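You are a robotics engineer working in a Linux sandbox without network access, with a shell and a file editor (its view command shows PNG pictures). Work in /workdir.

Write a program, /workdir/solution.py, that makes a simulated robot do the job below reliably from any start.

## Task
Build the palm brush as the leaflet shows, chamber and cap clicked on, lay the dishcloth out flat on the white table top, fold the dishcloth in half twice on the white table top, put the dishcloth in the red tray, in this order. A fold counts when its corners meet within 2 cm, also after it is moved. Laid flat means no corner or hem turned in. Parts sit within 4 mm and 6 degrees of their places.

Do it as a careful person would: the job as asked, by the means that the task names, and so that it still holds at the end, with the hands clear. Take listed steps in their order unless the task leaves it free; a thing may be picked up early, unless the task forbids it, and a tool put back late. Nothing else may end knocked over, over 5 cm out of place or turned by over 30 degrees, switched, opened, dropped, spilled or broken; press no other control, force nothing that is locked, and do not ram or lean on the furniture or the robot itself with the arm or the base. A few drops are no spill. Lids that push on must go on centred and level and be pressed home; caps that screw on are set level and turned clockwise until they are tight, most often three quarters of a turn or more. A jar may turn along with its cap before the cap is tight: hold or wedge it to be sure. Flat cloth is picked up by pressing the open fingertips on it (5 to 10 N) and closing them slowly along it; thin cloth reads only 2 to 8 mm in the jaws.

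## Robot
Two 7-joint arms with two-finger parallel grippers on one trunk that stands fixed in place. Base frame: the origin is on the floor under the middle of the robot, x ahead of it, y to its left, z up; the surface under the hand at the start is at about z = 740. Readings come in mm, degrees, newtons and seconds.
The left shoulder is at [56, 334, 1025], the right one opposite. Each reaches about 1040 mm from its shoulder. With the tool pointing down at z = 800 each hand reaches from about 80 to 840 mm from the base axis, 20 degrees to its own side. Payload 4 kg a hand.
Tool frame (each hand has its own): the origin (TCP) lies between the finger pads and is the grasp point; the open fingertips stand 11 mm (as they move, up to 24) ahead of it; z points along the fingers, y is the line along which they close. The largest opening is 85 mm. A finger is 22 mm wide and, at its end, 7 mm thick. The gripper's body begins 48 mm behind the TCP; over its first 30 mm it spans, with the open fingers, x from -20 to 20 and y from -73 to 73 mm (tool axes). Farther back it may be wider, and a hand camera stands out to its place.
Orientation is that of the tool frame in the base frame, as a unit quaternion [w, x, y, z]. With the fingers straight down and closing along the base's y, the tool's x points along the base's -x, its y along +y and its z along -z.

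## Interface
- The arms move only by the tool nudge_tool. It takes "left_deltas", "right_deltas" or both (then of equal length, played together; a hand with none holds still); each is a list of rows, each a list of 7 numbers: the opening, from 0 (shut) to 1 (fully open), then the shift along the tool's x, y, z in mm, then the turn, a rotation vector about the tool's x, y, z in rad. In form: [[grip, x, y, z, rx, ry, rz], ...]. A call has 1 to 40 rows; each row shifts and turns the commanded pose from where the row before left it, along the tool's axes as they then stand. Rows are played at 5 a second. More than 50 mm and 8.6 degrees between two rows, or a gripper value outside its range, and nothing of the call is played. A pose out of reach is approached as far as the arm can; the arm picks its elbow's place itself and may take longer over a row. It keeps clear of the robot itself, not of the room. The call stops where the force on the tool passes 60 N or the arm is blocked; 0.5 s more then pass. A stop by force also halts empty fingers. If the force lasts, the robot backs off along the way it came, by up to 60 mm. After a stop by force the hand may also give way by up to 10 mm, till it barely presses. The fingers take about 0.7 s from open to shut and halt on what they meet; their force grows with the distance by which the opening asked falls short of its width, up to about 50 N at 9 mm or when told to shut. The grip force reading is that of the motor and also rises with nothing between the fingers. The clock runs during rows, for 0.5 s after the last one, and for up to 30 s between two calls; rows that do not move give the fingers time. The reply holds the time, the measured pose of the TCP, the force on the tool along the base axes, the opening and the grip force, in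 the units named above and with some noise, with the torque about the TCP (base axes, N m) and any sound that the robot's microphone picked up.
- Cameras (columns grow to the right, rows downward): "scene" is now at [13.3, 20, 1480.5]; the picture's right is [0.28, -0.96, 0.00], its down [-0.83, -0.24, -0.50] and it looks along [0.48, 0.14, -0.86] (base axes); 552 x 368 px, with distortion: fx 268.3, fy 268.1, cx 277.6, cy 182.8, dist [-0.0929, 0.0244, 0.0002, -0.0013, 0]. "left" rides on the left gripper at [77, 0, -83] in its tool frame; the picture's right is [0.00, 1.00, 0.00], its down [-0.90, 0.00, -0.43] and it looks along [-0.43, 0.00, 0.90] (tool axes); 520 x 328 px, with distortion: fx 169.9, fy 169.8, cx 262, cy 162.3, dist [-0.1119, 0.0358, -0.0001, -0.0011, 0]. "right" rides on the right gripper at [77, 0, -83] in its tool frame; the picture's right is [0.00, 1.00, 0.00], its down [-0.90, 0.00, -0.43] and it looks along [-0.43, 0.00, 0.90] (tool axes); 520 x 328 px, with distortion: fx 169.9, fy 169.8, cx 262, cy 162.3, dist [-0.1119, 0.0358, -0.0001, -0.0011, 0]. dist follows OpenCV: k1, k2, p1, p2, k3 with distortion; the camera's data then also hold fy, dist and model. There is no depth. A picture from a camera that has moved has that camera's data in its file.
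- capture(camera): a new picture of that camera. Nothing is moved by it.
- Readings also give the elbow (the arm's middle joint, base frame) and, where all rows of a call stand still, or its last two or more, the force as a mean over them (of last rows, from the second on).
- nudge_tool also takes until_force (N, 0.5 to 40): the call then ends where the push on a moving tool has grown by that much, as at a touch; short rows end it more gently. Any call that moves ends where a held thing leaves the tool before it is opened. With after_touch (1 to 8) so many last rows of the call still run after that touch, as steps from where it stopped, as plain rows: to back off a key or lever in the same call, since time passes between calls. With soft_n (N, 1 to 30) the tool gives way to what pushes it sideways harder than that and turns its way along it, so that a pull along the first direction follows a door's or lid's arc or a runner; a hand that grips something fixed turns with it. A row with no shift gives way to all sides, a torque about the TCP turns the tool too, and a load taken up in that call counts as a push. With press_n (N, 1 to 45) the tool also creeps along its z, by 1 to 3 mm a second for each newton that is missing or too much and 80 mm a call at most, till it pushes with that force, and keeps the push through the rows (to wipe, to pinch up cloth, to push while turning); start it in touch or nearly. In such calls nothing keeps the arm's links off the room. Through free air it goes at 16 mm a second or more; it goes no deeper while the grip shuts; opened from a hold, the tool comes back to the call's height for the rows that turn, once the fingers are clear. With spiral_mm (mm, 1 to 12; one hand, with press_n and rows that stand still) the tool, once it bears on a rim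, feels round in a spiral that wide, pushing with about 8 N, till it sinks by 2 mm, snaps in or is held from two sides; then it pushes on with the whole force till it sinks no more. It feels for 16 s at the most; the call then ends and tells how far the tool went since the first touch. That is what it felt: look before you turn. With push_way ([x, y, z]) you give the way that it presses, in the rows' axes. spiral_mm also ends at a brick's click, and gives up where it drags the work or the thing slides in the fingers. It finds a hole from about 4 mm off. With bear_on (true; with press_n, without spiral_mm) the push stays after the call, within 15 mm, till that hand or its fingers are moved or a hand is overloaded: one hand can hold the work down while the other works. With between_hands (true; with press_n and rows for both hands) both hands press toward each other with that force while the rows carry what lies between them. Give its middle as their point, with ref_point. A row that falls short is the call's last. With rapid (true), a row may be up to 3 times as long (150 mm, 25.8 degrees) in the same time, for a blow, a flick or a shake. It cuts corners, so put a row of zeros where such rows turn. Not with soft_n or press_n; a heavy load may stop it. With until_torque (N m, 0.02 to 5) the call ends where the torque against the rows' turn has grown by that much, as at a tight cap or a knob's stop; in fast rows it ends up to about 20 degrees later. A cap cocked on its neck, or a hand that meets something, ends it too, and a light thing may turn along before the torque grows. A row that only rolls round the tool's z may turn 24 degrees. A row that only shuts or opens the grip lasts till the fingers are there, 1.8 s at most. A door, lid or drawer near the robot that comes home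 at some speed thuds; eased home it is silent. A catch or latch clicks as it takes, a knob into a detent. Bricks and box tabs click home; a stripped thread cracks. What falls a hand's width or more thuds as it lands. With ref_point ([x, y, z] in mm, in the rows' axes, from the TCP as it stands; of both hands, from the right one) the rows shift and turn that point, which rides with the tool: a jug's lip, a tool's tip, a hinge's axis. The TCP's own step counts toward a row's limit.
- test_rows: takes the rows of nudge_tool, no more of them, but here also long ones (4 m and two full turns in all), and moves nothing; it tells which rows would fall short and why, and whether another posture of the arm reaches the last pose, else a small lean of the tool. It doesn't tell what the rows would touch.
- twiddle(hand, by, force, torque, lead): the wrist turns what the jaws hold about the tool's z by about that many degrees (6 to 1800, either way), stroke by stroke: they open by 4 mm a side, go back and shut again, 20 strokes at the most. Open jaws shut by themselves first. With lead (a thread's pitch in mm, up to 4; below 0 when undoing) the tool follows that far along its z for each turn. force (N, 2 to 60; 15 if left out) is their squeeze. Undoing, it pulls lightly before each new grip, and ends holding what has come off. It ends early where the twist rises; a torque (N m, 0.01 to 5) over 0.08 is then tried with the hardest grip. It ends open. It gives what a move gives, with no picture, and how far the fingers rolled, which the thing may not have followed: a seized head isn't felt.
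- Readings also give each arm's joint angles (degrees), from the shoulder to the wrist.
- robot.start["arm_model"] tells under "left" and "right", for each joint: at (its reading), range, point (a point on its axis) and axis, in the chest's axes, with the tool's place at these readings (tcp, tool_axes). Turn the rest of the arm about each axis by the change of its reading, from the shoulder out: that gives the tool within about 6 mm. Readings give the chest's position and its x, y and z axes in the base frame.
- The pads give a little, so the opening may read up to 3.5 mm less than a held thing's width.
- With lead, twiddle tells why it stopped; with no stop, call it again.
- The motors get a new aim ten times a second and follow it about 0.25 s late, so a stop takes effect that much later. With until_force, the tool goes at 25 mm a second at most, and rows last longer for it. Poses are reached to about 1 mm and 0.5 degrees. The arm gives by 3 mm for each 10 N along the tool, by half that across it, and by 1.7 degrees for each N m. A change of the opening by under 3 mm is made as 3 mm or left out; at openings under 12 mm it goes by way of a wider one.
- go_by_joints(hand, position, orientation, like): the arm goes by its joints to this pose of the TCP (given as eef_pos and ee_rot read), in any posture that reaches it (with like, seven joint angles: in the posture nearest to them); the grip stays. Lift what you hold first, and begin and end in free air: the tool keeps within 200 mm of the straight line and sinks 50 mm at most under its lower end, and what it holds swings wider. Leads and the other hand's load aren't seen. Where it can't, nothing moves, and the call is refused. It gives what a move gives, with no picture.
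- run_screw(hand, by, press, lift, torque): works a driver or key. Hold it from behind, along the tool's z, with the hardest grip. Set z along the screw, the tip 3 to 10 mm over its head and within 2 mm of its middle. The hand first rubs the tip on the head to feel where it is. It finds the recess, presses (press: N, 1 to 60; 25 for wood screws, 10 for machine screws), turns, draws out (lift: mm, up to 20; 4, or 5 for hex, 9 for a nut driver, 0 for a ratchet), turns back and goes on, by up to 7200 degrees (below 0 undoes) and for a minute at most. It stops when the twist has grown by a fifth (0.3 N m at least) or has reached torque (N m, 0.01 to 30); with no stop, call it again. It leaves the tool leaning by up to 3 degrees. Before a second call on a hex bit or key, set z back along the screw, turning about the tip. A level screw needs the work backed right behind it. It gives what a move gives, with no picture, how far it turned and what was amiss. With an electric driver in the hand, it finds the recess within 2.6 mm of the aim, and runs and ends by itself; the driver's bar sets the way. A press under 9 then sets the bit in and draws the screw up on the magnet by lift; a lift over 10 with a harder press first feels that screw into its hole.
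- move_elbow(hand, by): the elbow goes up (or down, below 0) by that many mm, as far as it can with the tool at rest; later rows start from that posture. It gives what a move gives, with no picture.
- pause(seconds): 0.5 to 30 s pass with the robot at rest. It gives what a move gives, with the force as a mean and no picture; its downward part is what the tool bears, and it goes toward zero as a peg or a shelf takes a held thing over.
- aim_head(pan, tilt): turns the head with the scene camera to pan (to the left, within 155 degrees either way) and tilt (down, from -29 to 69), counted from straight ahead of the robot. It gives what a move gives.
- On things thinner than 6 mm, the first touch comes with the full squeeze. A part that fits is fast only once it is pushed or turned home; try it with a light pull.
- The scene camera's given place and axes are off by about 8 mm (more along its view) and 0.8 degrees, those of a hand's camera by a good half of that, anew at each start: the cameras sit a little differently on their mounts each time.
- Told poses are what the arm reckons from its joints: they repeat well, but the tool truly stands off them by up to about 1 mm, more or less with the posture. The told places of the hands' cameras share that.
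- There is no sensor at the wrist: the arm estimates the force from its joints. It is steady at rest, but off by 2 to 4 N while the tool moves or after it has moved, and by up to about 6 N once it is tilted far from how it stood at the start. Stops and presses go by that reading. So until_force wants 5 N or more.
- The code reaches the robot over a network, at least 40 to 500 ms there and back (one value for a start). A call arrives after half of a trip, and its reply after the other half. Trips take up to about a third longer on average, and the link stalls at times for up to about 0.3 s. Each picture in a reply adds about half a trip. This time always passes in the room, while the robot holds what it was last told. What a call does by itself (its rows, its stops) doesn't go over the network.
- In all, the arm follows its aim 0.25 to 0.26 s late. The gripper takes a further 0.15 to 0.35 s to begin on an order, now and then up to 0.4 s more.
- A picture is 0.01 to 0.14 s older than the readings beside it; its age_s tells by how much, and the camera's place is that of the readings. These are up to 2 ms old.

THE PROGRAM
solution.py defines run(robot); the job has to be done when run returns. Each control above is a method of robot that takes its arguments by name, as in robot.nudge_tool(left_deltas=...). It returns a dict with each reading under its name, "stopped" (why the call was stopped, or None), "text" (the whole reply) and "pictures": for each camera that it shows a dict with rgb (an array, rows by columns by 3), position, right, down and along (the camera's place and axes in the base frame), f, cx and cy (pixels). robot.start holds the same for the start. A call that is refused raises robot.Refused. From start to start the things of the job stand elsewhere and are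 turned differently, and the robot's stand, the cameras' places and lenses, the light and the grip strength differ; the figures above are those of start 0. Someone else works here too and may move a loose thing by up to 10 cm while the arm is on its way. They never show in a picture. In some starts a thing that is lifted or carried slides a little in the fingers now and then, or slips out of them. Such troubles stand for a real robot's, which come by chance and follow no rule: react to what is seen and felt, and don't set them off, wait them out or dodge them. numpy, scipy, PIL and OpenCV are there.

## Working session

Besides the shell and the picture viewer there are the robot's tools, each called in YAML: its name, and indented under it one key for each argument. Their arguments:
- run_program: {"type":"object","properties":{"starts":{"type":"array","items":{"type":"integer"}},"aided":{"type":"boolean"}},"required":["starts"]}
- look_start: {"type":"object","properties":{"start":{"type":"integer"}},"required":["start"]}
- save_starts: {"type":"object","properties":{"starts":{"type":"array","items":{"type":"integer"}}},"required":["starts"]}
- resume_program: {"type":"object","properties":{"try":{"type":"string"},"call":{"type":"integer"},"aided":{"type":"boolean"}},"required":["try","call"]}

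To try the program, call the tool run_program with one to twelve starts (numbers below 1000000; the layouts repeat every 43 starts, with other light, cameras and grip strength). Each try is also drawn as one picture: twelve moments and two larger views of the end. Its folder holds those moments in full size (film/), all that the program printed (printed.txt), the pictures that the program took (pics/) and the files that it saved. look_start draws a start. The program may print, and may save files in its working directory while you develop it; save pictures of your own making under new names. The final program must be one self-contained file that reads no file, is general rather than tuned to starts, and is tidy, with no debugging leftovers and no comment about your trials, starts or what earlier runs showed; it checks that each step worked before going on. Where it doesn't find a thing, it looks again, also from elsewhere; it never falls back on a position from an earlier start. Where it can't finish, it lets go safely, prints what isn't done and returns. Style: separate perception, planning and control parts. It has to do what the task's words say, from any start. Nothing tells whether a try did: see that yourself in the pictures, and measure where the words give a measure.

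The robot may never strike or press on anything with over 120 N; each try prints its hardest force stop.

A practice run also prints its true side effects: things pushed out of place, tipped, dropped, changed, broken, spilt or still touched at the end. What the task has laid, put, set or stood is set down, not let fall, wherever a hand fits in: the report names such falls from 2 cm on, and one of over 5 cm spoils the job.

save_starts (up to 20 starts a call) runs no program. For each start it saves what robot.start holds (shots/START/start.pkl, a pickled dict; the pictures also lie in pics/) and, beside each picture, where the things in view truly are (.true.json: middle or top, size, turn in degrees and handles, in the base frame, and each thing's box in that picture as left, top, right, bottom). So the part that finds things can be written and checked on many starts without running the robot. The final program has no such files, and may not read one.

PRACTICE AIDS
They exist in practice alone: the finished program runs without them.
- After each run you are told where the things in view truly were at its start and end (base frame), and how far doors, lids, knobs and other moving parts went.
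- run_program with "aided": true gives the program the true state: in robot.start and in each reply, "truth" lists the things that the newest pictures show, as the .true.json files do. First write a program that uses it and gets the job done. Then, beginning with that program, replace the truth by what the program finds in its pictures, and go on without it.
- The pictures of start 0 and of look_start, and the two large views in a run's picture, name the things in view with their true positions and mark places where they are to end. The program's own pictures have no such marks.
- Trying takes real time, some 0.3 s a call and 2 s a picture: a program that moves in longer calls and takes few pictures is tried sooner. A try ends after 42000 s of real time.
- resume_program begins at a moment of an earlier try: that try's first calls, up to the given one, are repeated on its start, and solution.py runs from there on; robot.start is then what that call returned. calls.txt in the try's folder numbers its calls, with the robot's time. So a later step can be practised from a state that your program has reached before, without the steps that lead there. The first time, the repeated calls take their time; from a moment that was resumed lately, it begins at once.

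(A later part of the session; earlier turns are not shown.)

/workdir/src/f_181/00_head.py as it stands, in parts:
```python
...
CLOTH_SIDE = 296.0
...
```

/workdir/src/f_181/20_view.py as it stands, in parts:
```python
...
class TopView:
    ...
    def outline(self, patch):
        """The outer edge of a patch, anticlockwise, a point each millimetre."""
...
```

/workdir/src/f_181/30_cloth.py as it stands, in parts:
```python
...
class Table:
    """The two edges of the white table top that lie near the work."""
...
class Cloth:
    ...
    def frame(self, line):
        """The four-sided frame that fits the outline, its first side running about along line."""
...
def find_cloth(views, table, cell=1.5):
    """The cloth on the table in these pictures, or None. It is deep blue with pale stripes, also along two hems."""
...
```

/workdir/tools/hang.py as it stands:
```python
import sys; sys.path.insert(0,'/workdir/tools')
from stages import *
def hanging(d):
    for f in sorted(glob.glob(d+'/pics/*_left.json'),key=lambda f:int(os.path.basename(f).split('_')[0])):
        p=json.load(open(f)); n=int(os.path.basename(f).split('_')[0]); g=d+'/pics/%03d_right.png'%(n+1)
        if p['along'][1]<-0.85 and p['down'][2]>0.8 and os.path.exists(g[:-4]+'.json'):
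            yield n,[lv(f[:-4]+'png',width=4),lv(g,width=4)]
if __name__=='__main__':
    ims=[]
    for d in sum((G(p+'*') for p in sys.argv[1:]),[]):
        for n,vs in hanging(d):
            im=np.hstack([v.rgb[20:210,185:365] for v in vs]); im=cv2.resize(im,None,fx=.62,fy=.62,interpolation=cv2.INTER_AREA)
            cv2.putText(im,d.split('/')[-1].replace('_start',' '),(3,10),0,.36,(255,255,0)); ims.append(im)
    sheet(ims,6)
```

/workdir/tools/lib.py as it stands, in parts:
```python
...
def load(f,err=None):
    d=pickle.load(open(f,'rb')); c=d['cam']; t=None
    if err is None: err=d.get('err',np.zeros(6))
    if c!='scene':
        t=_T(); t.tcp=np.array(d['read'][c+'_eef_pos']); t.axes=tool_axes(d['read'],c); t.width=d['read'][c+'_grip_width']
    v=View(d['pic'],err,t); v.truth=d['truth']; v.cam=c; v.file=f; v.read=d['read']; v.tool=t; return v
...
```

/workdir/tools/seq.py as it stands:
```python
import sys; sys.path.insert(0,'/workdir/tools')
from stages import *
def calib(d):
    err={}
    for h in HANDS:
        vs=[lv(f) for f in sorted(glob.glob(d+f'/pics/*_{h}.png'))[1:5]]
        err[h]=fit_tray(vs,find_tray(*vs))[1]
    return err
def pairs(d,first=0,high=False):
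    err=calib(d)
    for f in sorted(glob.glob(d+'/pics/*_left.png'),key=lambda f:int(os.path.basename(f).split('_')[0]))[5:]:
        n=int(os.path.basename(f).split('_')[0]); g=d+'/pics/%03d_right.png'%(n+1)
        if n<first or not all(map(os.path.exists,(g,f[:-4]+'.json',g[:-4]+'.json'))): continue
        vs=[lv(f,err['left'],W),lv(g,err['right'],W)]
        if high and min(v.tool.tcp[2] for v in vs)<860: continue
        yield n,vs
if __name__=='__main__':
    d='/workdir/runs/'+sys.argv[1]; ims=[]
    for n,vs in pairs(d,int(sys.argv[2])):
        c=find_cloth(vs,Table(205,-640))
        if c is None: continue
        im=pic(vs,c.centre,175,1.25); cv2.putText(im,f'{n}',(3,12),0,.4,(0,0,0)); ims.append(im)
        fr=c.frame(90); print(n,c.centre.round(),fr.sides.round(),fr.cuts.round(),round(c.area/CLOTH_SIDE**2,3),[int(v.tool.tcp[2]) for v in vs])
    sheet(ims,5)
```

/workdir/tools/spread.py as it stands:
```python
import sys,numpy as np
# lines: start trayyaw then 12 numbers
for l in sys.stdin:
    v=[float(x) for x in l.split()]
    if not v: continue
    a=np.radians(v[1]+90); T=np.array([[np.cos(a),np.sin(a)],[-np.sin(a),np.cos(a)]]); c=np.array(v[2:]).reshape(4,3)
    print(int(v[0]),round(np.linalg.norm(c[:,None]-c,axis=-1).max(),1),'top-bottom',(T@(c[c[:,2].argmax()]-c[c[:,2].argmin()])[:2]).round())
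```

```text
truly, parts that move: sampler box right side turns from 90 (shut) to 0 (open) degrees: -0 at the start, -0 to -0 on the way, -0 at the end; sampler box right back ear turns from 90 (shut) to 0 (open) degrees: 0 at the start, 0 to 0 on the way, 0 at the end; sampler box right front ear turns from 90 (shut) to 0 (open) degrees: -0 at the start, -0 to -0 on the way, -0 at the end; sampler box right lid wing turns from 90 (shut) to 0 (open) degrees: 0 at the start, 0 to 0 on the way, 0 at the end; sampler box back wall turns from 90 (shut) to 0 (open) degrees: -0 at the start, -0 to -0 on the way, -0 at the end; sampler box left front ear turns from 90 (shut) to 0 (open) degrees: -0 at the start, -0 to -0 on the way, -0 at the end; sampler box inner wall turns from 90 (shut) to 0 (open) degrees: -0 at the start, -0 to -0 on the way, -0 at the end; sampler box wall top turns from 90 (shut) to 0 (open) degrees: -0 at the start, -0 to -0 on the way, -0 at the end
fit the drain grid: the drain grid is not where it was seen
The drain grid is in place.
The bristle head is in place.
The soap chamber is in place.
The push cap is in place.
The job is done.

start 1078: the program ran to its end; ended at 661 s after 320 calls; force stops 0; side effects: none; picture: runs/182_start1078/film.png
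truly, at the start (base frame, mm): drip dish middle [579.0, -27.0, 756.0], turned 108.0 degrees; drain grid middle [679.0, -106.0, 748.0], turned -20.0 degrees; bristle head middle [687.0, 195.0, 758.0], turned 91.0 degrees; soap chamber middle [505.0, 135.0, 759.0], turned -140.0 degrees; push cap middle [607.0, 108.0, 750.0], turned 14.0 degrees; dishcloth middle [531.0, -276.0, 760.0], its own corners [[495.0, -256.0, 741.0], [465.0, -327.0, 745.0], [598.0, -353.0, 741.0], [604.0, -167.0, 742.0]], 28% lying open; white table top top [610.0, 100.0, 740.0], turned 90.0 degrees; set tray top [339.0, 32.0, 744.0], turned -83.0 degrees; sandal soap middle [455.0, 265.0, 749.0], turned -81.0 degrees; rose soap middle [370.0, 265.0, 749.0], turned -95.0 degrees; sampler box right back ear middle [511.0, 364.0, 741.0], turned to 0.0 degrees (shut 90.0, open 0.0); sampler box right side middle [422.0, 364.0, 741.0], turned to -0.0 degrees (shut 90.0, open 0.0); sampler box right lid wing middle [598.0, 375.0, 741.0], turned to 0.0 degrees (shut 90.0, open 0.0); red tray middle [339.0, 32.0, 754.0], turned -83.0 degrees; sampler box right front ear middle [332.0, 364.0, 741.0], turned to -0.0 degrees (shut 90.0, open 0.0); sampler box back wall middle [511.0, 470.0, 741.0], turned to -0.0 degrees (shut 90.0, open 0.0)
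truly, at the end (base frame, mm): drip dish middle [580.0, -26.0, 756.0], turned 107.0 degrees; drain grid middle [580.0, -26.0, 756.0], turned -106.0 degrees; bristle head middle [579.0, -27.0, 782.0], turned 172.0 degrees; soap chamber middle [579.0, -27.0, 812.0], turned -153.0 degrees; push cap middle [579.0, -27.0, 835.0], turned -2.0 degrees; dishcloth middle [343.0, 28.0, 748.0], its own corners [[404.0, 99.0, 750.0], [401.0, 107.0, 745.0], [403.0, 106.0, 746.0], [407.0, 101.0, 748.0]], 26% lying open; white table top top [610.0, 100.0, 740.0], turned 90.0 degrees; set tray top [339.0, 32.0, 744.0], turned -83.0 degrees; sampler box left side middle [422.0, 576.0, 741.0], turned to -0.0 degrees (shut 90.0, open 0.0); neem soap middle [415.0, 675.0, 749.0], turned -88.0 degrees; sampler box left front ear middle [332.0, 576.0, 741.0], turned to -0.0 degrees (shut 90.0, open 0.0); lemon soap middle [330.0, 675.0, 749.0], turned -102.0 degrees; pumice middle [500.0, 675.0, 749.0], turned -74.0 degrees; sampler box left back ear middle [511.0, 576.0, 741.0], turned to 0.0 degrees (shut 90.0, open 0.0); sampler box middle [422.0, 470.0, 741.0], turned -90.0 degrees; sampler box front wall middle [333.0, 470.0, 741.0], turned to -0.0 degrees (shut 90.0, open 0.0)
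truly, parts that move: sampler box right back ear turns from 90 (shut) to 0 (open) degrees: 0 at the start, 0 to 0 on the way, 0 at the end; sampler box right side turns from 90 (shut) to 0 (open) degrees: -0 at the start, -0 to -0 on the way, -0 at the end; sampler box right lid wing turns from 90 (shut) to 0 (open) degrees: 0 at the start, 0 to 0 on the way, 0 at the end; sampler box right front ear turns from 90 (shut) to 0 (open) degrees: -0 at the start, -0 to -0 on the way, -0 at the end; sampler box back wall turns from 90 (shut) to 0 (open) degrees: -0 at the start, -0 to -0 on the way, -0 at the end; sampler box left side turns from 90 (shut) to 0 (open) degrees: -0 at the start, -0 to -0 on the way, -0 at the end; sampler box left front ear turns from 90 (shut) to 0 (open) degrees: -0 at the start, -0 to -0 on the way, -0 at the end; sampler box left back ear turns from 90 (shut) to 0 (open) degrees: 0 at the start, 0 to 0 on the way, 0 at the end
The drain grid is in place.
The bristle head is in place.
The soap chamber is in place.
fit the push cap: the fingers missed the push cap
The push cap is in place.
check the brush: the brush stood 2.4 mm off the middle
The job is done.

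start 1079: the program ran to its end; ended at 861 s after 434 calls; force stops 0; side effects: none; picture: runs/182_start1079/film.png
truly, at the start (base frame, mm): drip dish middle [580.0, -78.0, 756.0], turned 168.0 degrees; drain grid middle [572.0, 119.0, 748.0], turned -139.0 degrees; bristle head middle [613.0, 254.0, 758.0], turned -154.0 degrees; soap chamber middle [456.0, 232.0, 759.0], turned -48.0 degrees; push cap middle [675.0, 97.0, 750.0], turned 93.0 degrees; dishcloth middle [600.0, -263.0, 759.0], its own corners [[546.0, -235.0, 741.0], [556.0, -335.0, 741.0], [715.0, -317.0, 742.0], [617.0, -139.0, 763.0]], 30% lying open; white table top top [610.0, 150.0, 740.0], turned 90.0 degrees; set tray top [358.0, 70.0, 744.0], turned -93.0 degrees; red tray middle [358.0, 70.0, 754.0], turned -93.0 degrees; sandal soap middle [455.0, 315.0, 749.0], turned -81.0 degrees; rose soap middle [370.0, 315.0, 749.0], turned -95.0 degrees; sampler box right side middle [422.0, 414.0, 741.0], turned to -0.0 degrees (shut 90.0, open 0.0); sampler box right back ear middle [511.0, 414.0, 741.0], turned to 0.0 degrees (shut 90.0, open 0.0); sampler box right front ear middle [332.0, 414.0, 741.0], turned to -0.0 degrees (shut 90.0, open 0.0)
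truly, at the end (base frame, mm): drip dish middle [580.0, -78.0, 756.0], turned 168.0 degrees; bristle head middle [582.0, -77.0, 782.0], turned 174.0 degrees; soap chamber middle [582.0, -77.0, 812.0], turned -74.0 degrees; push cap middle [582.0, -77.0, 835.0], turned 75.0 degrees; dishcloth middle [356.0, 64.0, 749.0], its own corners [[412.0, 130.0, 754.0], [422.0, 140.0, 747.0], [422.0, 132.0, 755.0], [423.0, 135.0, 750.0]], 26% lying open; white table top top [610.0, 150.0, 740.0], turned 90.0 degrees; set tray top [358.0, 70.0, 744.0], turned -93.0 degrees; sampler box left side middle [422.0, 626.0, 741.0], turned to -0.0 degrees (shut 90.0, open 0.0); sampler box left front ear middle [332.0, 626.0, 741.0], turned to -0.0 degrees (shut 90.0, open 0.0); sampler box middle [422.0, 520.0, 741.0], turned -90.0 degrees; sampler box front wall middle [333.0, 520.0, 741.0], turned to -0.0 degrees (shut 90.0, open 0.0); neem soap middle [415.0, 725.0, 749.0], turned -88.0 degrees; sampler box wall top middle [305.0, 520.0, 741.0], turned to -0.0 degrees (shut 90.0, open 0.0); lemon soap middle [330.0, 725.0, 749.0], turned -102.0 degrees; sampler box left back ear middle [511.0, 626.0, 741.0], turned to 0.0 degrees (shut 90.0, open 0.0); sampler box inner wall middle [277.0, 520.0, 741.0], turned to -0.0 degrees (shut 90.0, open 0.0)
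truly, parts that move: sampler box right side turns from 90 (shut) to 0 (open) degrees: -0 at the start, -0 to -0 on the way, -0 at the end; sampler box right back ear turns from 90 (shut) to 0 (open) degrees: 0 at the start, 0 to 0 on the way, 0 at the end; sampler box right front ear turns from 90 (shut) to 0 (open) degrees: -0 at the start, -0 to -0 on the way, -0 at the end; sampler box left side turns from 90 (shut) to 0 (open) degrees: -0 at the start, -0 to -0 on the way, -0 at the end; sampler box left front ear turns from 90 (shut) to 0 (open) degrees: -0 at the start, -0 to -0 on the way, -0 at the end; sampler box front wall turns from 90 (shut) to 0 (open) degrees: -0 at the start, -0 to -0 on the way, -0 at the end; sampler box wall top turns from 90 (shut) to 0 (open) degrees: -0 at the start, -0 to -0 on the way, -0 at the end; sampler box left back ear turns from 90 (shut) to 0 (open) degrees: 0 at the start, 0 to 0 on the way, 0 at the end
The drain grid is in place.
The bristle head is in place.
The soap chamber is in place.
The push cap is in place.
check the brush: the brush stood 2.2 mm off the middle
The job is done.

start 1080: the program ran to its end; ended at 682 s after 323 calls; force stops 0; side effects: none; picture: runs/182_start1080/film.png
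truly, at the start (base frame, mm): drip dish middle [553.0, 116.0, 756.0], turned -101.0 degrees; drain grid middle [591.0, 211.0, 748.0], turned -179.0 degrees; bristle head middle [672.0, 175.0, 758.0], turned -65.0 degrees; soap chamber middle [583.0, 7.0, 759.0], turned 68.0 degrees; push cap middle [537.0, 334.0, 750.0], turned -26.0 degrees; dishcloth middle [536.0, -182.0, 761.0], its own corners [[492.0, -155.0, 741.0], [514.0, -251.0, 744.0], [612.0, -216.0, 741.0], [598.0, -61.0, 754.0]], 26% lying open; white table top top [610.0, 250.0, 740.0], turned 90.0 degrees; set tray top [354.0, 182.0, 744.0], turned -86.0 degrees; sandal soap middle [455.0, 415.0, 749.0], turned -81.0 degrees; red tray middle [354.0, 182.0, 754.0], turned -86.0 degrees; rose soap middle [370.0, 415.0, 749.0], turned -95.0 degrees; sampler box right side middle [422.0, 514.0, 741.0], turned to -0.0 degrees (shut 90.0, open 0.0); sampler box right back ear middle [511.0, 514.0, 741.0], turned to 0.0 degrees (shut 90.0, open 0.0); sampler box right front ear middle [332.0, 514.0, 741.0], turned to -0.0 degrees (shut 90.0, open 0.0); sampler box right lid wing middle [598.0, 525.0, 741.0], turned to 0.0 degrees (shut 90.0, open 0.0); brush leaflet middle [827.0, 183.0, 873.0], turned -91.0 degrees
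truly, at the end (base frame, mm): drip dish middle [553.0, 116.0, 756.0], turned -100.0 degrees; bristle head middle [552.0, 116.0, 782.0], turned 32.0 degrees; soap chamber middle [552.0, 116.0, 812.0], turned 79.0 degrees; push cap middle [552.0, 116.0, 835.0], turned -49.0 degrees; dishcloth middle [356.0, 179.0, 748.0], its own corners [[417.0, 249.0, 753.0], [415.0, 260.0, 745.0], [416.0, 258.0, 746.0], [417.0, 256.0, 748.0]], 26% lying open; white table top top [610.0, 250.0, 740.0], turned 90.0 degrees; set tray top [354.0, 182.0, 744.0], turned -86.0 degrees; sampler box middle [422.0, 620.0, 741.0], turned -90.0 degrees; sampler box front wall middle [333.0, 620.0, 741.0], turned to -0.0 degrees (shut 90.0, open 0.0); sampler box wall top middle [305.0, 620.0, 741.0], turned to -0.0 degrees (shut 90.0, open 0.0); sampler box right side middle [422.0, 514.0, 741.0], turned to -0.0 degrees (shut 90.0, open 0.0); sampler box right front ear middle [332.0, 514.0, 741.0], turned to -0.0 degrees (shut 90.0, open 0.0); sampler box inner wall middle [278.0, 620.0, 741.0], turned to -0.0 degrees (shut 90.0, open 0.0); sampler box back wall middle [512.0, 620.0, 741.0], turned to -0.0 degrees (shut 90.0, open 0.0); sampler box left side middle [422.0, 726.0, 741.0], turned to -0.0 degrees (shut 90.0, open 0.0); sampler box left front ear middle [332.0, 726.0, 741.0], turned to -0.0 degrees (shut 90.0, open 0.0)
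truly, parts that move: sampler box right side turns from 90 (shut) to 0 (open) degrees: -0 at the start, -0 to -0 on the way, -0 at the end; sampler box right back ear turns from 90 (shut) to 0 (open) degrees: 0 at the start, 0 to 0 on the way, 0 at the end; sampler box right front ear turns from 90 (shut) to 0 (open) degrees: -0 at the start, -0 to -0 on the way, -0 at the end; sampler box right lid wing turns from 90 (shut) to 0 (open) degrees: 0 at the start, 0 to 0 on the way, 0 at the end; sampler box front wall turns from 90 (shut) to 0 (open) degrees: -0 at the start, -0 to -0 on the way, -0 at the end; sampler box wall top turns from 90 (shut) to 0 (open) degrees: -0 at the start, -0 to -0 on the way, -0 at the end; sampler box inner wall turns from 90 (shut) to 0 (open) degrees: -0 at the start, -0 to -0 on the way, -0 at the end; sampler box back wall turns from 90 (shut) to 0 (open) degrees: -0 at the start, -0 to -0 on the way, -0 at the end
The drain grid is in place.
The bristle head is in place.
The soap chamber is in place.
The push cap is in place.
check the brush: the brush stood 2.4 mm off the middle
The job is done.
```

```bash
cd /workdir && python tools/spread.py <<'E'
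1069 -98 467 129 750 475 132 745 474 130 747 470 132 748
1070 -91 454 112 752 452 117 745 452 115 747 454 114 748
1071 -88 409 122 750 410 133 745 407 132 747 411 126 748
1072 -106 448 74 750 450 83 745 450 79 747 449 78 748
1073 -101 465 52 748 457 59 745 461 50 746 459 55 748
1074 -86 424 41 750 431 46 745 429 41 747 426 43 748
1075 -95 490 158 752 495 181 745 494 178 747 497 161 747
1076 -92 456 172 748 443 159 758 460 164 745 462 162 746
1077 -97 524 149 749 526 153 745 527 150 746 530 149 747
1078 -83 404 99 750 401 107 745 403 106 746 407 101 748
1079 -93 412 130 754 422 140 747 422 132 755 423 135 750
1080 -86 417 249 753 415 260 745 416 258 746 417 256 748
E
cat tools/tail.py; ls runs/182_start1075/pics | tail -24 | tr '\n' ' '
```

```text
1069 9.9 top-bottom [-8. -4.]
1070 8.8 top-bottom [ 2. -5.]
1071 12.1 top-bottom [ -1. -11.]
1072 10.5 top-bottom [ 1. -9.]
1073 11.0 top-bottom [ 9. -5.]
1074 9.9 top-bottom [-7. -4.]
1075 24.6 top-bottom [ -3. -23.]
1076 22.7 top-bottom [-17.  -6.]
1077 6.3 top-bottom [-1. -4.]
1078 9.9 top-bottom [ 2. -8.]
1079 15.8 top-bottom [ 0. -8.]
1080 13.7 top-bottom [  1. -11.]
import sys; sys.path.insert(0,'/workdir/tools')
from seq import *
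from hang import hanging
def packets(d):
    got=[]
    for n,vs in pairs(d,200,True):
        c=find_cloth(vs,Table(205,-640))
        if c is not None and c.area<0.3*CLOTH_SIDE**2 and vs[0].tool.tcp[2]<930: got.append((n,vs,c))
    return got
if __name__=='__main__':
  ims=[]
  for a in sys.argv[1:]:
    d='/workdir/runs/'+a; got=packets(d)
    for n,vs,c in [got[0],got[2]]+got[-3:]:
        im=pic(vs,c.centre,105,.8); cv2.putText(im,f'{a} {n}',(3,12),0,.4,(0,0,0)); ims.append(im)
    for n,vs in hanging(d): im=np.hstack([v.rgb[0:262,210:340] for v in vs])
    ims.insert(-2,im)
  sheet(ims,6)
297_right.json 297_right.png 303_left.json 303_left.png 304_right.json 304_right.png 307_left.json 307_left.png 308_right.json 308_right.png 316_left.json 316_left.png 317_right.json 317_right.png 319_left.json 319_left.png 320_right.json 320_right.png 335_left.json 335_left.png 336_right.json 336_right.png 340_left.json 340_left.png 
```

```bash
cd /workdir && python tools/tail.py 182_start1075 182_start1076 182_start1079 182_start1071
```

```text
(no output)
```

View /workdir/v/a.png

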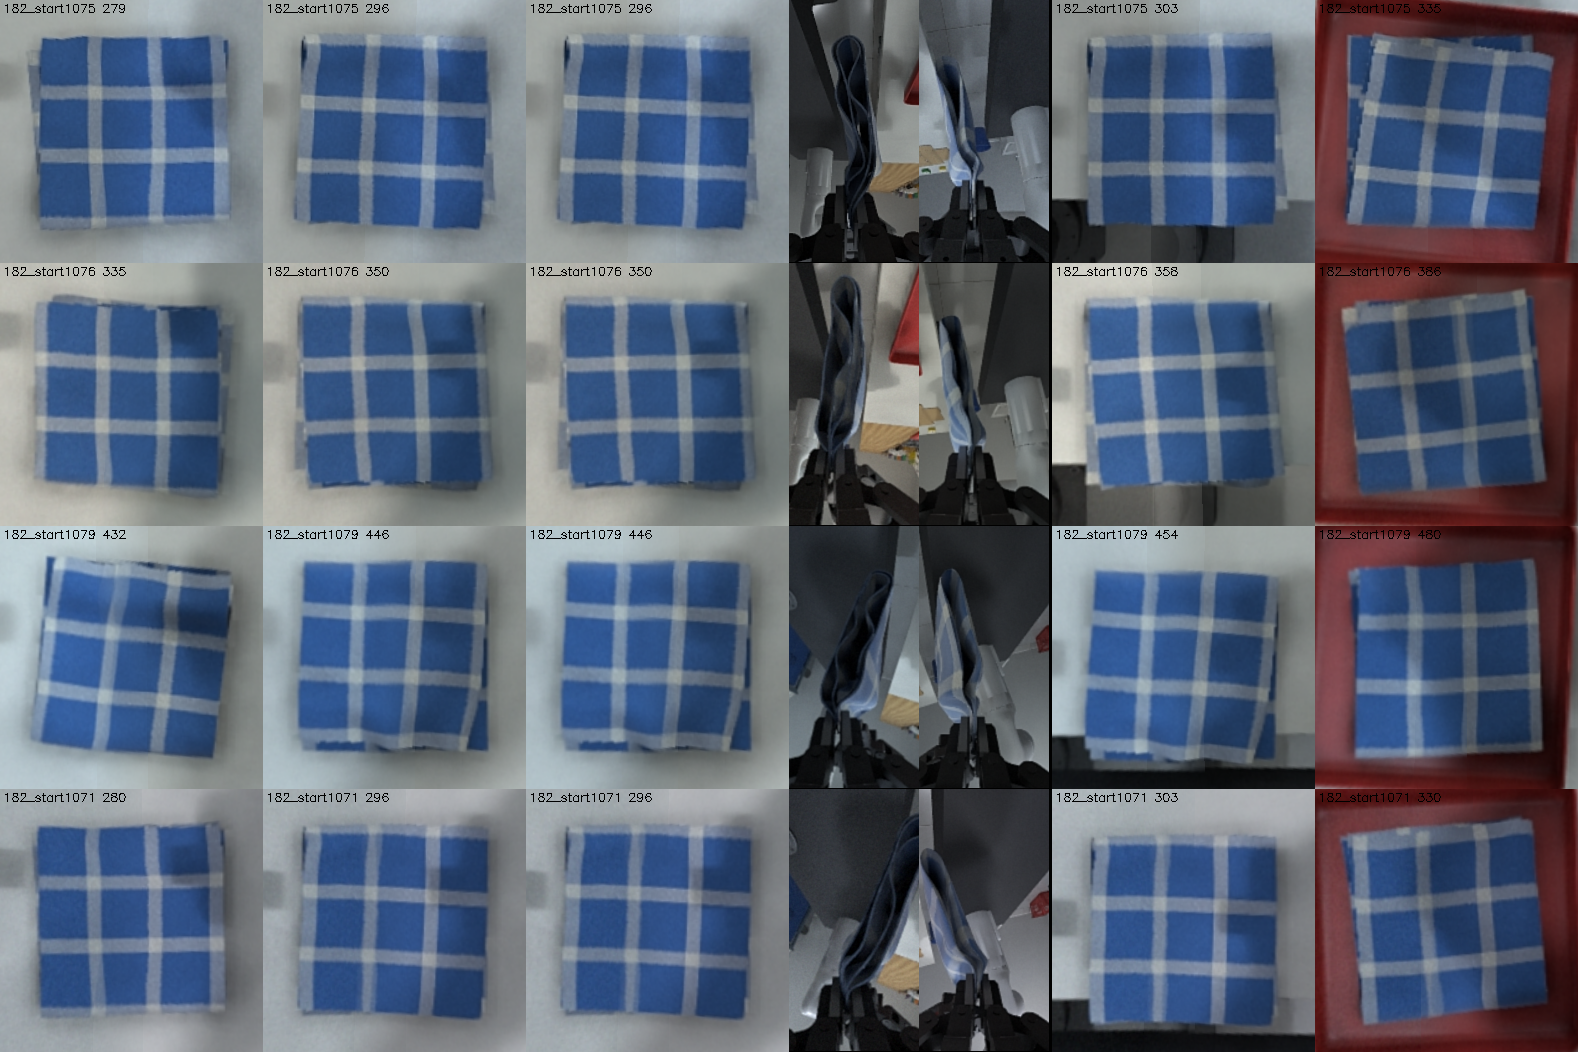

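```bash
cd /workdir && cat tools/seq.py | head -40; cat f/30_cloth.py
```

```text
import sys; sys.path.insert(0,'/workdir/tools')
from stages import *
def calib(d):
    err={}
    for h in HANDS:
        vs=[lv(f) for f in sorted(glob.glob(d+f'/pics/*_{h}.png'))[1:5]]
        err[h]=fit_tray(vs,find_tray(*vs))[1]
    return err
def pairs(d,first=0,high=False):
    err=calib(d)
    for f in sorted(glob.glob(d+'/pics/*_left.png'),key=lambda f:int(os.path.basename(f).split('_')[0]))[5:]:
        n=int(os.path.basename(f).split('_')[0]); g=d+'/pics/%03d_right.png'%(n+1)
        if n<first or not all(map(os.path.exists,(g,f[:-4]+'.json',g[:-4]+'.json'))): continue
        vs=[lv(f,err['left'],W),lv(g,err['right'],W)]
        if high and min(v.tool.tcp[2] for v in vs)<860: continue
        yield n,vs
if __name__=='__main__':
    d='/workdir/runs/'+sys.argv[1]; ims=[]
    for n,vs in pairs(d,int(sys.argv[2])):
        c=find_cloth(vs,Table(205,-640))
        if c is None: continue
        im=pic(vs,c.centre,175,1.25); cv2.putText(im,f'{n}',(3,12),0,.4,(0,0,0)); ims.append(im)
        fr=c.frame(90); print(n,c.centre.round(),fr.sides.round(),fr.cuts.round(),round(c.area/CLOTH_SIDE**2,3),[int(v.tool.tcp[2]) for v in vs])
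    sheet(ims,5)
@dataclass(frozen=True)
class Table:
    """The two edges of the white table top that lie near the work."""

    front: float
    right: float


def find_table(view):
    top = TopView(view, TABLE_Z, (120, -780), (640, 0), 3.0)
    white = top.shape(cv2.MORPH_OPEN, (np.hypot(top.red, top.blue) < 0.17) & (top.light > -0.75), 15)
    for patch in top.patches(white & top.seen)[:1]:
        x, y = np.moveaxis(np.where(patch[..., None], top.places, np.inf), -1, 0)
        fronts, rights = x.min(axis=0)[patch.any(axis=0)], y.min(axis=1)[patch.any(axis=1)]
        return Table(float(np.percentile(fronts, 25)), float(np.percentile(rights, 35)))
    return None


def refine_table(views, rough):
    """The table's edges from the hands' cameras, which see the white end close by; or None."""
    along = np.arange(30, 330, 4.0)
    edges = []
    for axis, outward in enumerate(-np.eye(3)[:2]):
        points = at_height([rough.front, rough.right] + np.outer(along, np.eye(2)[1 - axis]), TABLE_Z)
        found = []
        for view in views:
            white = np.exp(view.tints[..., 1] + view.tints[..., 2])
            pixels, contrast = find_edges(view, white, points, np.tile(outward, (len(points), 1)), (26, 44)[axis])
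            places = at_height(view.on_plane(pixels, TABLE_Z), TABLE_Z)
            tints = view.sample(view.project(places - 7 * outward)[None], view.tints)[0]
            white_inside = (np.abs(tints[:, :2]).max(axis=1) < 0.1) & (tints[:, 2] > -0.6)
            found += list(places[(contrast > 0.15) & white_inside, axis])
        if len(found) < 10:
            return None
        edges.append(float(np.median(found)))
    return Table(*edges)


@dataclass(frozen=True)
class Corner:
    """A point of the cloth's outline that sticks out."""

    place: np.ndarray
    outward: np.ndarray
    quality: float  # 1 for one of the cloth's own corners lying open, 0 for a round fold
    even: bool = False  # whether two hems of the same colour meet here
    rolled: bool = False  # whether it is a corner rolled up to a sharp point


@dataclass(frozen=True)
class Frame:
    """The corners of a flat or folded cloth, anticlockwise, and how far short of each the outline stays."""

    corners: np.ndarray
    cuts: np.ndarray

    @property
    def sides(self):
        return np.linalg.norm(np.roll(self.corners, -1, axis=0) - self.corners, axis=1)

    @property
    def middles(self):
        return (np.roll(self.corners, -1, axis=0) + self.corners) / 2

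    def outward(self, index):
        """The way that a corner points."""
        return unit(sum(unit(self.corners[index] - self.corners[(index + step) % 4]) for step in (-1, 1)))

    def fits(self, first, second, cut):
        """Whether its sides have lengths within these ranges, in turn, and no corner lacks more than cut."""
        low, high = np.transpose([first, second] * 2)
        return bool(((low < self.sides) & (self.sides < high) & (self.cuts < cut)).all())


FAR, NEAR = {"left": 1, "right": 0}, {"left": 2, "right": 3}  # the corners of a frame along the base's y


class Cloth:
    """The cloth's outline on the table, and its pattern."""

    def __init__(self, outline, whole, blue_at):
        self.outline = outline  # anticlockwise, a point each millimetre
        self.whole = whole  # whether all of it was in view
        self.blue_at = blue_at
        moments = cv2.moments(outline.astype(np.float32))
        self.area = moments["m00"]
        self.centre = np.array([moments["m10"], moments["m01"]]) / self.area

    def _edge(self, index, first, last):
        """The middle and direction of a stretch of the outline, and how far it strays from straight."""
        points = self.outline[np.arange(index + first, index + last) % len(self.outline)]
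        middle = points.mean(axis=0)
        way = np.linalg.svd(points - middle, full_matrices=False)[2][0]
        return middle, way * np.sign(way @ (points[-1] - points[0])), np.abs((points - middle) @ left_of(way)).max()

    def _pattern_match(self, place, first, second):
        """How well the stripes between two edges agree with a corner's, and whether just one hem is pale."""
        spots = grid_of((3, 3), (66, 66), 2.0)
        blue = np.nan_to_num(self.blue_at(place + spots @ [first, second])).ravel()
        shifts = list(itertools.product((-1, 2, STRIPE_WIDTH - 1, STRIPE_WIDTH + 2), repeat=2))
        patterns = [((spots + shift) % STRIPE_PITCH > STRIPE_WIDTH).all(axis=-1).ravel() for shift in shifts]
        matches = np.corrcoef([blue + 1e-6 * spots[..., 0].ravel(), *patterns])[0, 1:]
        return float(matches.max()), bool(np.ptp(shifts[matches.argmax()]) > STRIPE_WIDTH / 2)

    def _bend(self, index, near, far):
        """Where the stretches of outline on either side of a point meet: place, directions, turn and stray."""
        (before, coming, stray), (after, going, other) = self._edge(index, -far, -near), self._edge(index, near, far)
        place = before + coming * np.linalg.lstsq(np.array([coming, going]).T, after - before, rcond=None)[0][0]
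        return place, coming, going, wrap(heading(going) - heading(coming)), max(stray, other)

    def corner_toward(self, direction):
        """The point that lies farthest this way; of a corner, the point where its edges meet."""
        index = int((self.outline @ toward(direction)).argmax())
        _, coming, _, turn, _ = self._bend(index, 3, 22)
        tip = Corner(self.outline[index], -left_of(toward(heading(coming) + turn / 2)), 0.45 * ramp(turn, 35, 90),
                     rolled=self._bend(index, 5, 30)[3] > 110)
        for _ in range(3):
            place, coming, going, turn, stray = self._bend(index, 10, 48)
            if not 50 < turn < 150:
                return tip
            index = int(np.linalg.norm(self.outline - place, axis=1).argmin())
        point, outward = self.outline[index], -left_of(toward(heading(coming) + turn / 2))
        cut = norm(place - point) * np.sign((place - point) @ outward)
        match, mixed = self._pattern_match(place, -coming, going)
        quality = ramp(turn, 50, 75) * ramp(cut, 20, 10) * ramp(stray, 9, 3) * (1 + 2 * ramp(match, 0.4, 0.82)) / 3
        corner = Corner(place if cut < 11 else point, outward, float(quality), match > 0.65 and not mixed)
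        return max(tip, corner, key=lambda found: found.quality)

    def frame(self, line):
        """The four-sided frame that fits the outline, its first side running about along line."""
        centre, _, angle = cv2.minAreaRect(self.outline.astype(np.float32))
        angle = line + wrap(angle - line, 90)
        axes = np.array([toward(angle), toward(angle + 90)])
        local = (self.outline - centre) @ axes.T
        half, corners = np.abs(local).max(axis=0), []
        for signs in ((-1, -1), (1, -1), (1, 1), (-1, 1)):
            inside = half - local * signs
            edges = []
            for along, across, length, breadth in ((*inside.T, *half), (*inside.T[::-1], *half[::-1])):
                near = (along > 0.2 * length) & (along < 1.1 * length) & (across < 0.7 * breadth)
                edges.append(np.polyfit(along[near], across[near], 1) if near.sum() > 8 else (0.0, 0.0))
            (slope, offset), (other_slope, other_offset) = edges
            meeting = np.linalg.lstsq([[-slope, 1], [1, -other_slope]], [offset, other_offset], rcond=None)[0]
            corners.append(centre + (half - meeting) * signs @ axes)
        return Frame(np.array(corners), cKDTree(self.outline).query(corners)[0])

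    def extremes(self):
        """All corners and bulges, at least 30 mm apart."""
        found = []
        for corner in sorted(map(self.corner_toward, range(0, 360, 12)), key=lambda corner: -corner.quality):
            if all(norm(corner.place - other.place) > 30 for other in found):
                found.append(corner)
        return found

    def likeness(self, other):
        """How well two sights of the cloth agree where both show the table; near 1 if it has not moved."""
        places = grid_of(self.outline.min(axis=0) - 30, self.outline.max(axis=0) + 30, 3.0)
        blues = np.array([cloth.blue_at(places).ravel() for cloth in (self, other)])
        blues = blues[:, np.isfinite(blues).all(axis=0)]
        return float(np.corrcoef(blues)[0, 1]) if blues.size > 200 else 0.0

    def shift_at(self, place, view):
        """How far the pattern around a place has moved by the time of a later picture; zero if it is not found."""
        reach = 18
        top = TopView(view, TABLE_Z + 3, place - 32 - reach, place + 32 + reach, 1.0)
        before = np.nan_to_num(self.blue_at(top.places[reach:-reach, reach:-reach]))
        matches = cv2.matchTemplate(blueness(top), before, cv2.TM_CCOEFF_NORMED)
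        return (np.array(np.unravel_index(matches.argmax(), matches.shape)) - reach) * (matches.max() > 0.8)


def blueness(top):
    return np.minimum(top.blue - top.red, 3.5 * top.blue)


def find_cloth(views, table, cell=1.5):
    """The cloth on the table in these pictures, or None. It is deep blue with pale stripes, also along two hems."""
    tops = [TopView(view, TABLE_Z + 1, (table.front + 2, table.right - 20), (880, 360), cell) for view in views]
    top, seen = tops[0], np.any([top.seen for top in tops], axis=0)
    blue = np.min([np.where(top.seen, blueness(top), 9) for top in tops], axis=0) * seen
    for patch in top.patches(top.shape(cv2.MORPH_CLOSE, blue > 0.45, 20))[:1]:
        if patch.sum() * cell ** 2 < 3000:
            break
        near = top.shape(cv2.MORPH_DILATE, patch, 26)
        around = (top.shape(cv2.MORPH_DILATE, patch, 60) & ~near & seen & (np.abs(blue) < 0.13)).astype(np.float32)
        bare = cv2.GaussianBlur(blue * around, (0, 0), 20 / cell) / (cv2.GaussianBlur(around, (0, 0), 20 / cell) + 1e-4)
        pale = top.shape(cv2.MORPH_OPEN, near & (cv2.GaussianBlur(blue, (0, 0), 0.8) - bare > 0.1), 4)
        hems = top.shape(cv2.MORPH_OPEN, top.shape(cv2.MORPH_CLOSE, pale, 30) & ~patch, 6)
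        patch = top.shape(cv2.MORPH_CLOSE, patch | hems, 22)
        return Cloth(top.outline(patch), not (top.shape(cv2.MORPH_DILATE, patch, 8) & ~seen).any(),
                     lambda places: top.read(np.where(seen, blue, np.nan), places))
    return None
```

```bash
cd /workdir && cat > tools/fin.py <<'P'
import sys; sys.path.insert(0,'/workdir/tools')
from seq import *
from multiprocessing import Pool
def one(d):
    try:
        out=[]
        for n,vs in pairs(d,200,True):
            if vs[0].tool.tcp[2]>930: continue
            c=find_cloth(vs,Table(205,-640))
            if c is not None and c.area<0.32*CLOTH_SIDE**2:
                f=c.frame(90); r=cv2.minAreaRect(c.outline.astype(np.float32))
                out.append((n,f.sides,f.cuts,sorted(r[1]),c.area/CLOTH_SIDE**2*4))
        return d,out
    except Exception as e: return d,[]
ds=[d for r in (159,160,167,168,170,171,181,182) for d in sorted(glob.glob(f'/workdir/runs/{r}_start*'))]
with Pool(4) as p: R=p.map(one,ds)
pickle.dump(R,open('/workdir/v/fin.pkl','wb'))
P
nproc; time python tools/fin.py; python - <<'P'
import pickle,numpy as np
R=[(d[-4:],o) for d,o in pickle.load(open('/workdir/v/fin.pkl','rb')) if o]
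R.sort(key=lambda r:-r[1][-1][1].max())
print(len(R))
for d,o in R[:16]+[r for r in R[16:] if r[0] in('1076','1057','1060','1041','1025','1021','1050','1038')]:
    f=lambda k:f"{k[1].round().astype(int)} {k[2].round().astype(int)} {np.round(k[3]).astype(int)} {k[4]:.2f}"
    print(d,f(o[-1]),'|',f(o[0]))
P
```

```text
2
80
1073 [125 129 139 163] [6 1 4 2] [152 162] 0.97 | [155 150 147 146] [ 1 12  1  5] [154 155] 1.00
1075 [160 146 148 151] [16  1  3  2] [154 160] 1.03 | [161 155 152 144] [ 1 14  4  3] [155 162] 1.04
1009 [159 153 150 150] [13  4  6  2] [153 159] 1.02 | [163 155 150 140] [ 2 16  4  1] [154 161] 1.02
1007 [158 152 143 151] [14  4  3  2] [152 158] 1.01 | [208 116 165 143] [2 6 0 4] [154 229] 1.23
1005 [157 149 148 152] [14  1  2  2] [154 156] 1.01 | [150 153 153 141] [3 5 4 0] [154 154] 1.02
1006 [157 151 144 151] [12  4  3  2] [151 156] 1.01 | [158 155 149 144] [ 3 13  5  2] [152 157] 1.00
1038 [156 145 148 155] [14  7  2  3] [154 154] 1.01 | [153 151 149 140] [ 1 12  3  1] [153 156] 1.01
1045 [145 150 149 155] [3 8 3 2] [150 155] 1.00 | [185 191 110 175] [ 3 12  3  4] [179 204] 1.26
1050 [153 148 147 154] [ 7 10  3  3] [154 155] 0.99 | [151 146 147 146] [2 5 2 3] [150 153] 0.98
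1052 [147 151 148 154] [3 7 2 3] [151 155] 1.01 | [151 143 148 142] [1 3 2 0] [148 155] 0.98
1015 [154 153 145 146] [6 6 2 3] [152 155] 1.00 | [159 146 148 145] [ 1 13  1  3] [149 157] 0.98
1030 [146 152 150 154] [ 3 10  3  3] [152 154] 1.01 | [149 145 147 149] [5 5 2 2] [150 154] 0.98
1021 [143 154 152 150] [6 6 7 6] [152 153] 0.96 | [164 147 149 154] [11 15  1  1] [152 161] 1.01
1041 [134 153 150 153] [1 1 7 8] [150 155] 0.99 | [153 153 149 144] [ 1 13  3  2] [150 154] 0.98
1001 [143 152 146 153] [4 7 2 2] [148 155] 1.00 | [148 143 148 147] [2 2 1 5] [147 152] 0.96
1033 [148 150 147 153] [6 9 3 3] [150 152] 0.98 | [150 141 148 151] [7 2 2 1] [153 153] 0.99
1025 [152 141 150 152] [6 7 4 5] [152 154] 0.99 | [155 144 146 150] [4 3 3 8] [151 157] 1.00
1060 [144 144 146 152] [6 8 3 3] [150 152] 0.97 | [150 143 151 144] [2 1 4 5] [151 153] 0.97
1076 [148 145 145 151] [6 9 1 3] [150 151] 0.98 | [161 150 143 152] [13 10  2  7] [153 161] 1.00
1057 [137 145 149 141] [5 1 6 4] [151 157] 0.98 | [150 149 148 149] [6 3 1 2] [152 155] 1.00
real	1m15.732s
user	2m10.553s
sys	0m14.981s
```

```bash
cd /workdir && python tools/seq.py 182_start1076 230
```

```text
237 [ 484. -236.] [284. 269. 296. 293.] [3. 2. 1. 7.] 0.956 [896, 895]
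258 [ 493. -242.] [293. 293. 293. 294.] [3. 9. 1. 3.] 0.983 [894, 895]
272 [ 488. -233.] [295. 294. 294. 293.] [2. 9. 1. 1.] 0.985 [895, 895]
275 [ 488. -233.] [296. 295. 295. 294.] [ 2. 10.  2.  2.] 0.988 [896, 896]
279 [ 496. -311.] [148. 293. 146. 305.] [12.  6.  5.  7.] 0.439 [783, 781]
295 [ 463. -239.] [142. 309. 145. 303.] [10.  8.  1.  1.] 0.495 [896, 895]
302 [ 469. -320.] [144. 307. 144. 302.] [10.  8.  1.  0.] 0.497 [896, 895]
310 [ 394. -322.] [144. 305. 145. 298.] [10.  8.  2.  1.] 0.491 [895, 895]
315 [ 327. -320.] [142. 127. 148. 161.] [2. 3. 2. 3.] 0.266 [824, 823]
335 [ 459. -318.] [161. 150. 143. 152.] [13. 10.  2.  7.] 0.249 [895, 896]
343 [ 432. -321.] [147. 148. 152. 165.] [11.  3.  3. 15.] 0.251 [896, 895]
350 [ 429. -318.] [145. 157. 163. 150.] [ 1.  6. 15. 11.] 0.25 [896, 895]
358 [ 317. -320.] [146. 155. 165. 150.] [ 2.  5. 13. 12.] 0.25 [896, 895]
362 [ 319. -318.] [161. 149. 158. 149.] [1. 1. 9. 7.] 0.26 [824, 824]
386 [390.  91.] [148. 145. 145. 151.] [6. 9. 1. 3.] 0.246 [895, 895]
```

View /workdir/v/a.png

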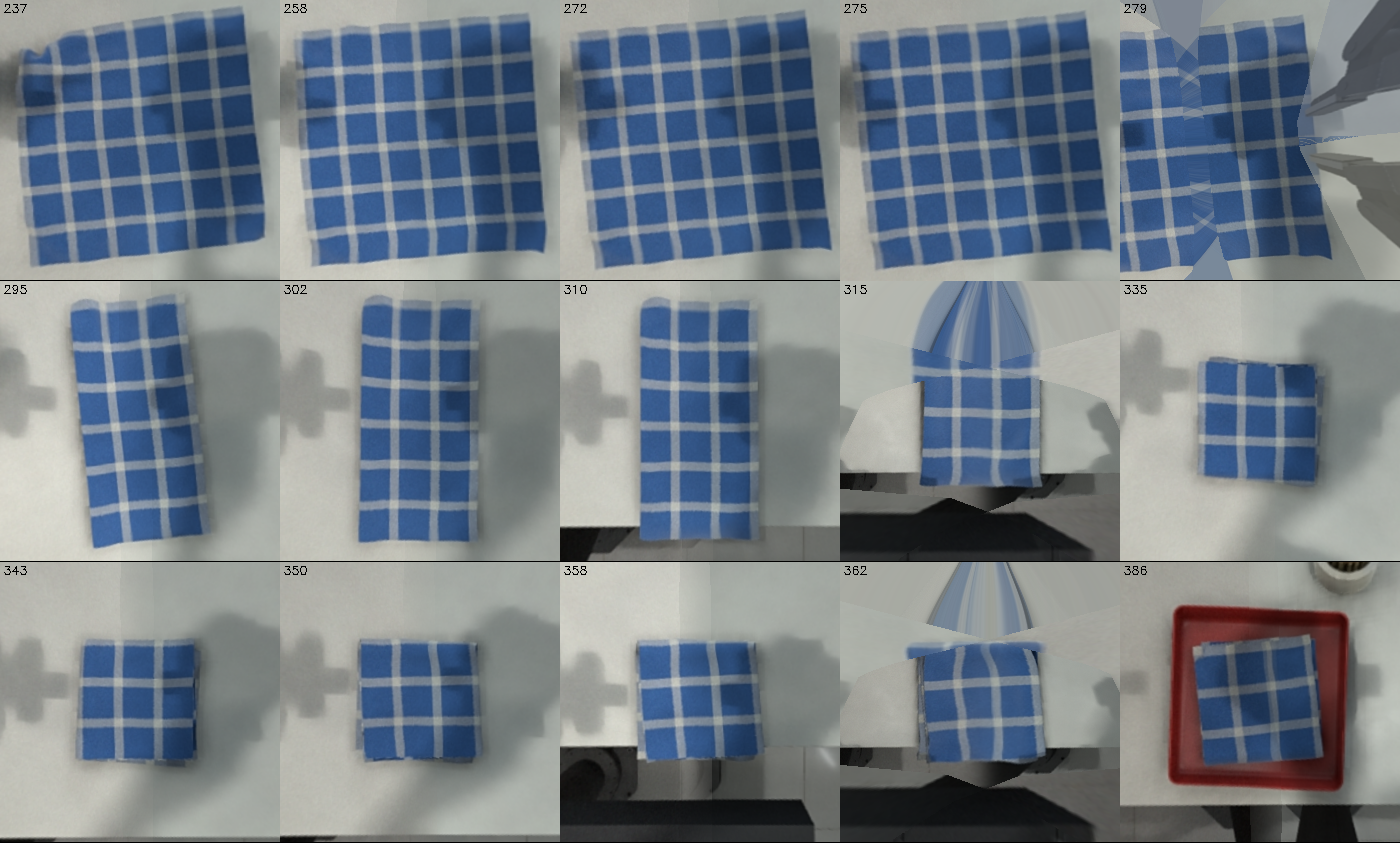

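```bash
cd /workdir && grep -n "def closing_along" -A12 f/54_clothplan.py; cat tools/bench.py | head -20; tail -22 runs/182_start1076/calls.txt | tr '\n' ';'; python tools/bench.py 182_start1076; ls runs/182_start1076
```

```text
191:def closing_along(hand, place, way, width, roll=0.0):
192-    """The poses that the hand can take on the table at a place, closing along this way."""
193-    poses = []
194-    for yaw in (heading(way) + 90, heading(way) - 90):
195-        pose = Pose.at_tip(at_height(place, TABLE_Z + 8), unwound(hand, place, yaw), way * roll, width)
196-        if 8 < wrist_turn(hand, place, pose.yaw) < 335:
197-            with suppress(Trouble):
198-                poses.append(pitched(hand, pose))
199-    return poses
200-
201-
202-def corner_pinches(hand, corner):
203-    """The poses that close along a corner's diagonal.
import sys; sys.path.insert(0,'/workdir/tools')
from seq import *
d='/workdir/runs/'+sys.argv[1]; tx,ty,x,y,yaw,bx,by=map(float,sys.argv[2:]); err=calib(d); err['scene']=np.zeros(6)
t=None
for n,vs in pairs(d):
    t=refine_table(vs,Table(tx-400,ty-695)); print(n,t); break
pickle.dump({'table':vars(t),'tray':{'centre':np.array([x,y]),'yaw':yaw},'brush':np.array([bx,by]),'err':err},open(d+'/bench.pkl','wb'))
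322 665.2 s nudge_tool;323 669.8 s nudge_tool;324 675.4 s nudge_tool;325 675.6 s capture;326 675.9 s capture;327 684.6 s nudge_tool;328 686.2 s nudge_tool;329 687.1 s nudge_tool;330 690.1 s nudge_tool;331 691.8 s nudge_tool;332 692.7 s nudge_tool;333 695.6 s nudge_tool;334 697.3 s nudge_tool;335 702.8 s nudge_tool;336 703.8 s nudge_tool;337 713.0 s go_by_joints;338 717.5 s nudge_tool;339 717.7 s capture;340 718.0 s capture;341 721.3 s nudge_tool;342 721.5 s capture;343 725.4 s nudge_tool;calls.txt
film
film.png
pics
printed.txt
solution.pyTraceback (most recent call last):
  File "/workdir/tools/bench.py", line 3, in <module>
    d='/workdir/runs/'+sys.argv[1]; tx,ty,x,y,yaw,bx,by=map(float,sys.argv[2:]); err=calib(d); err['scene']=np.zeros(6)
                                    ^^^^^^^^^^^^^^^^^^^
ValueError: not enough values to unpack (expected 7, got 0)
```

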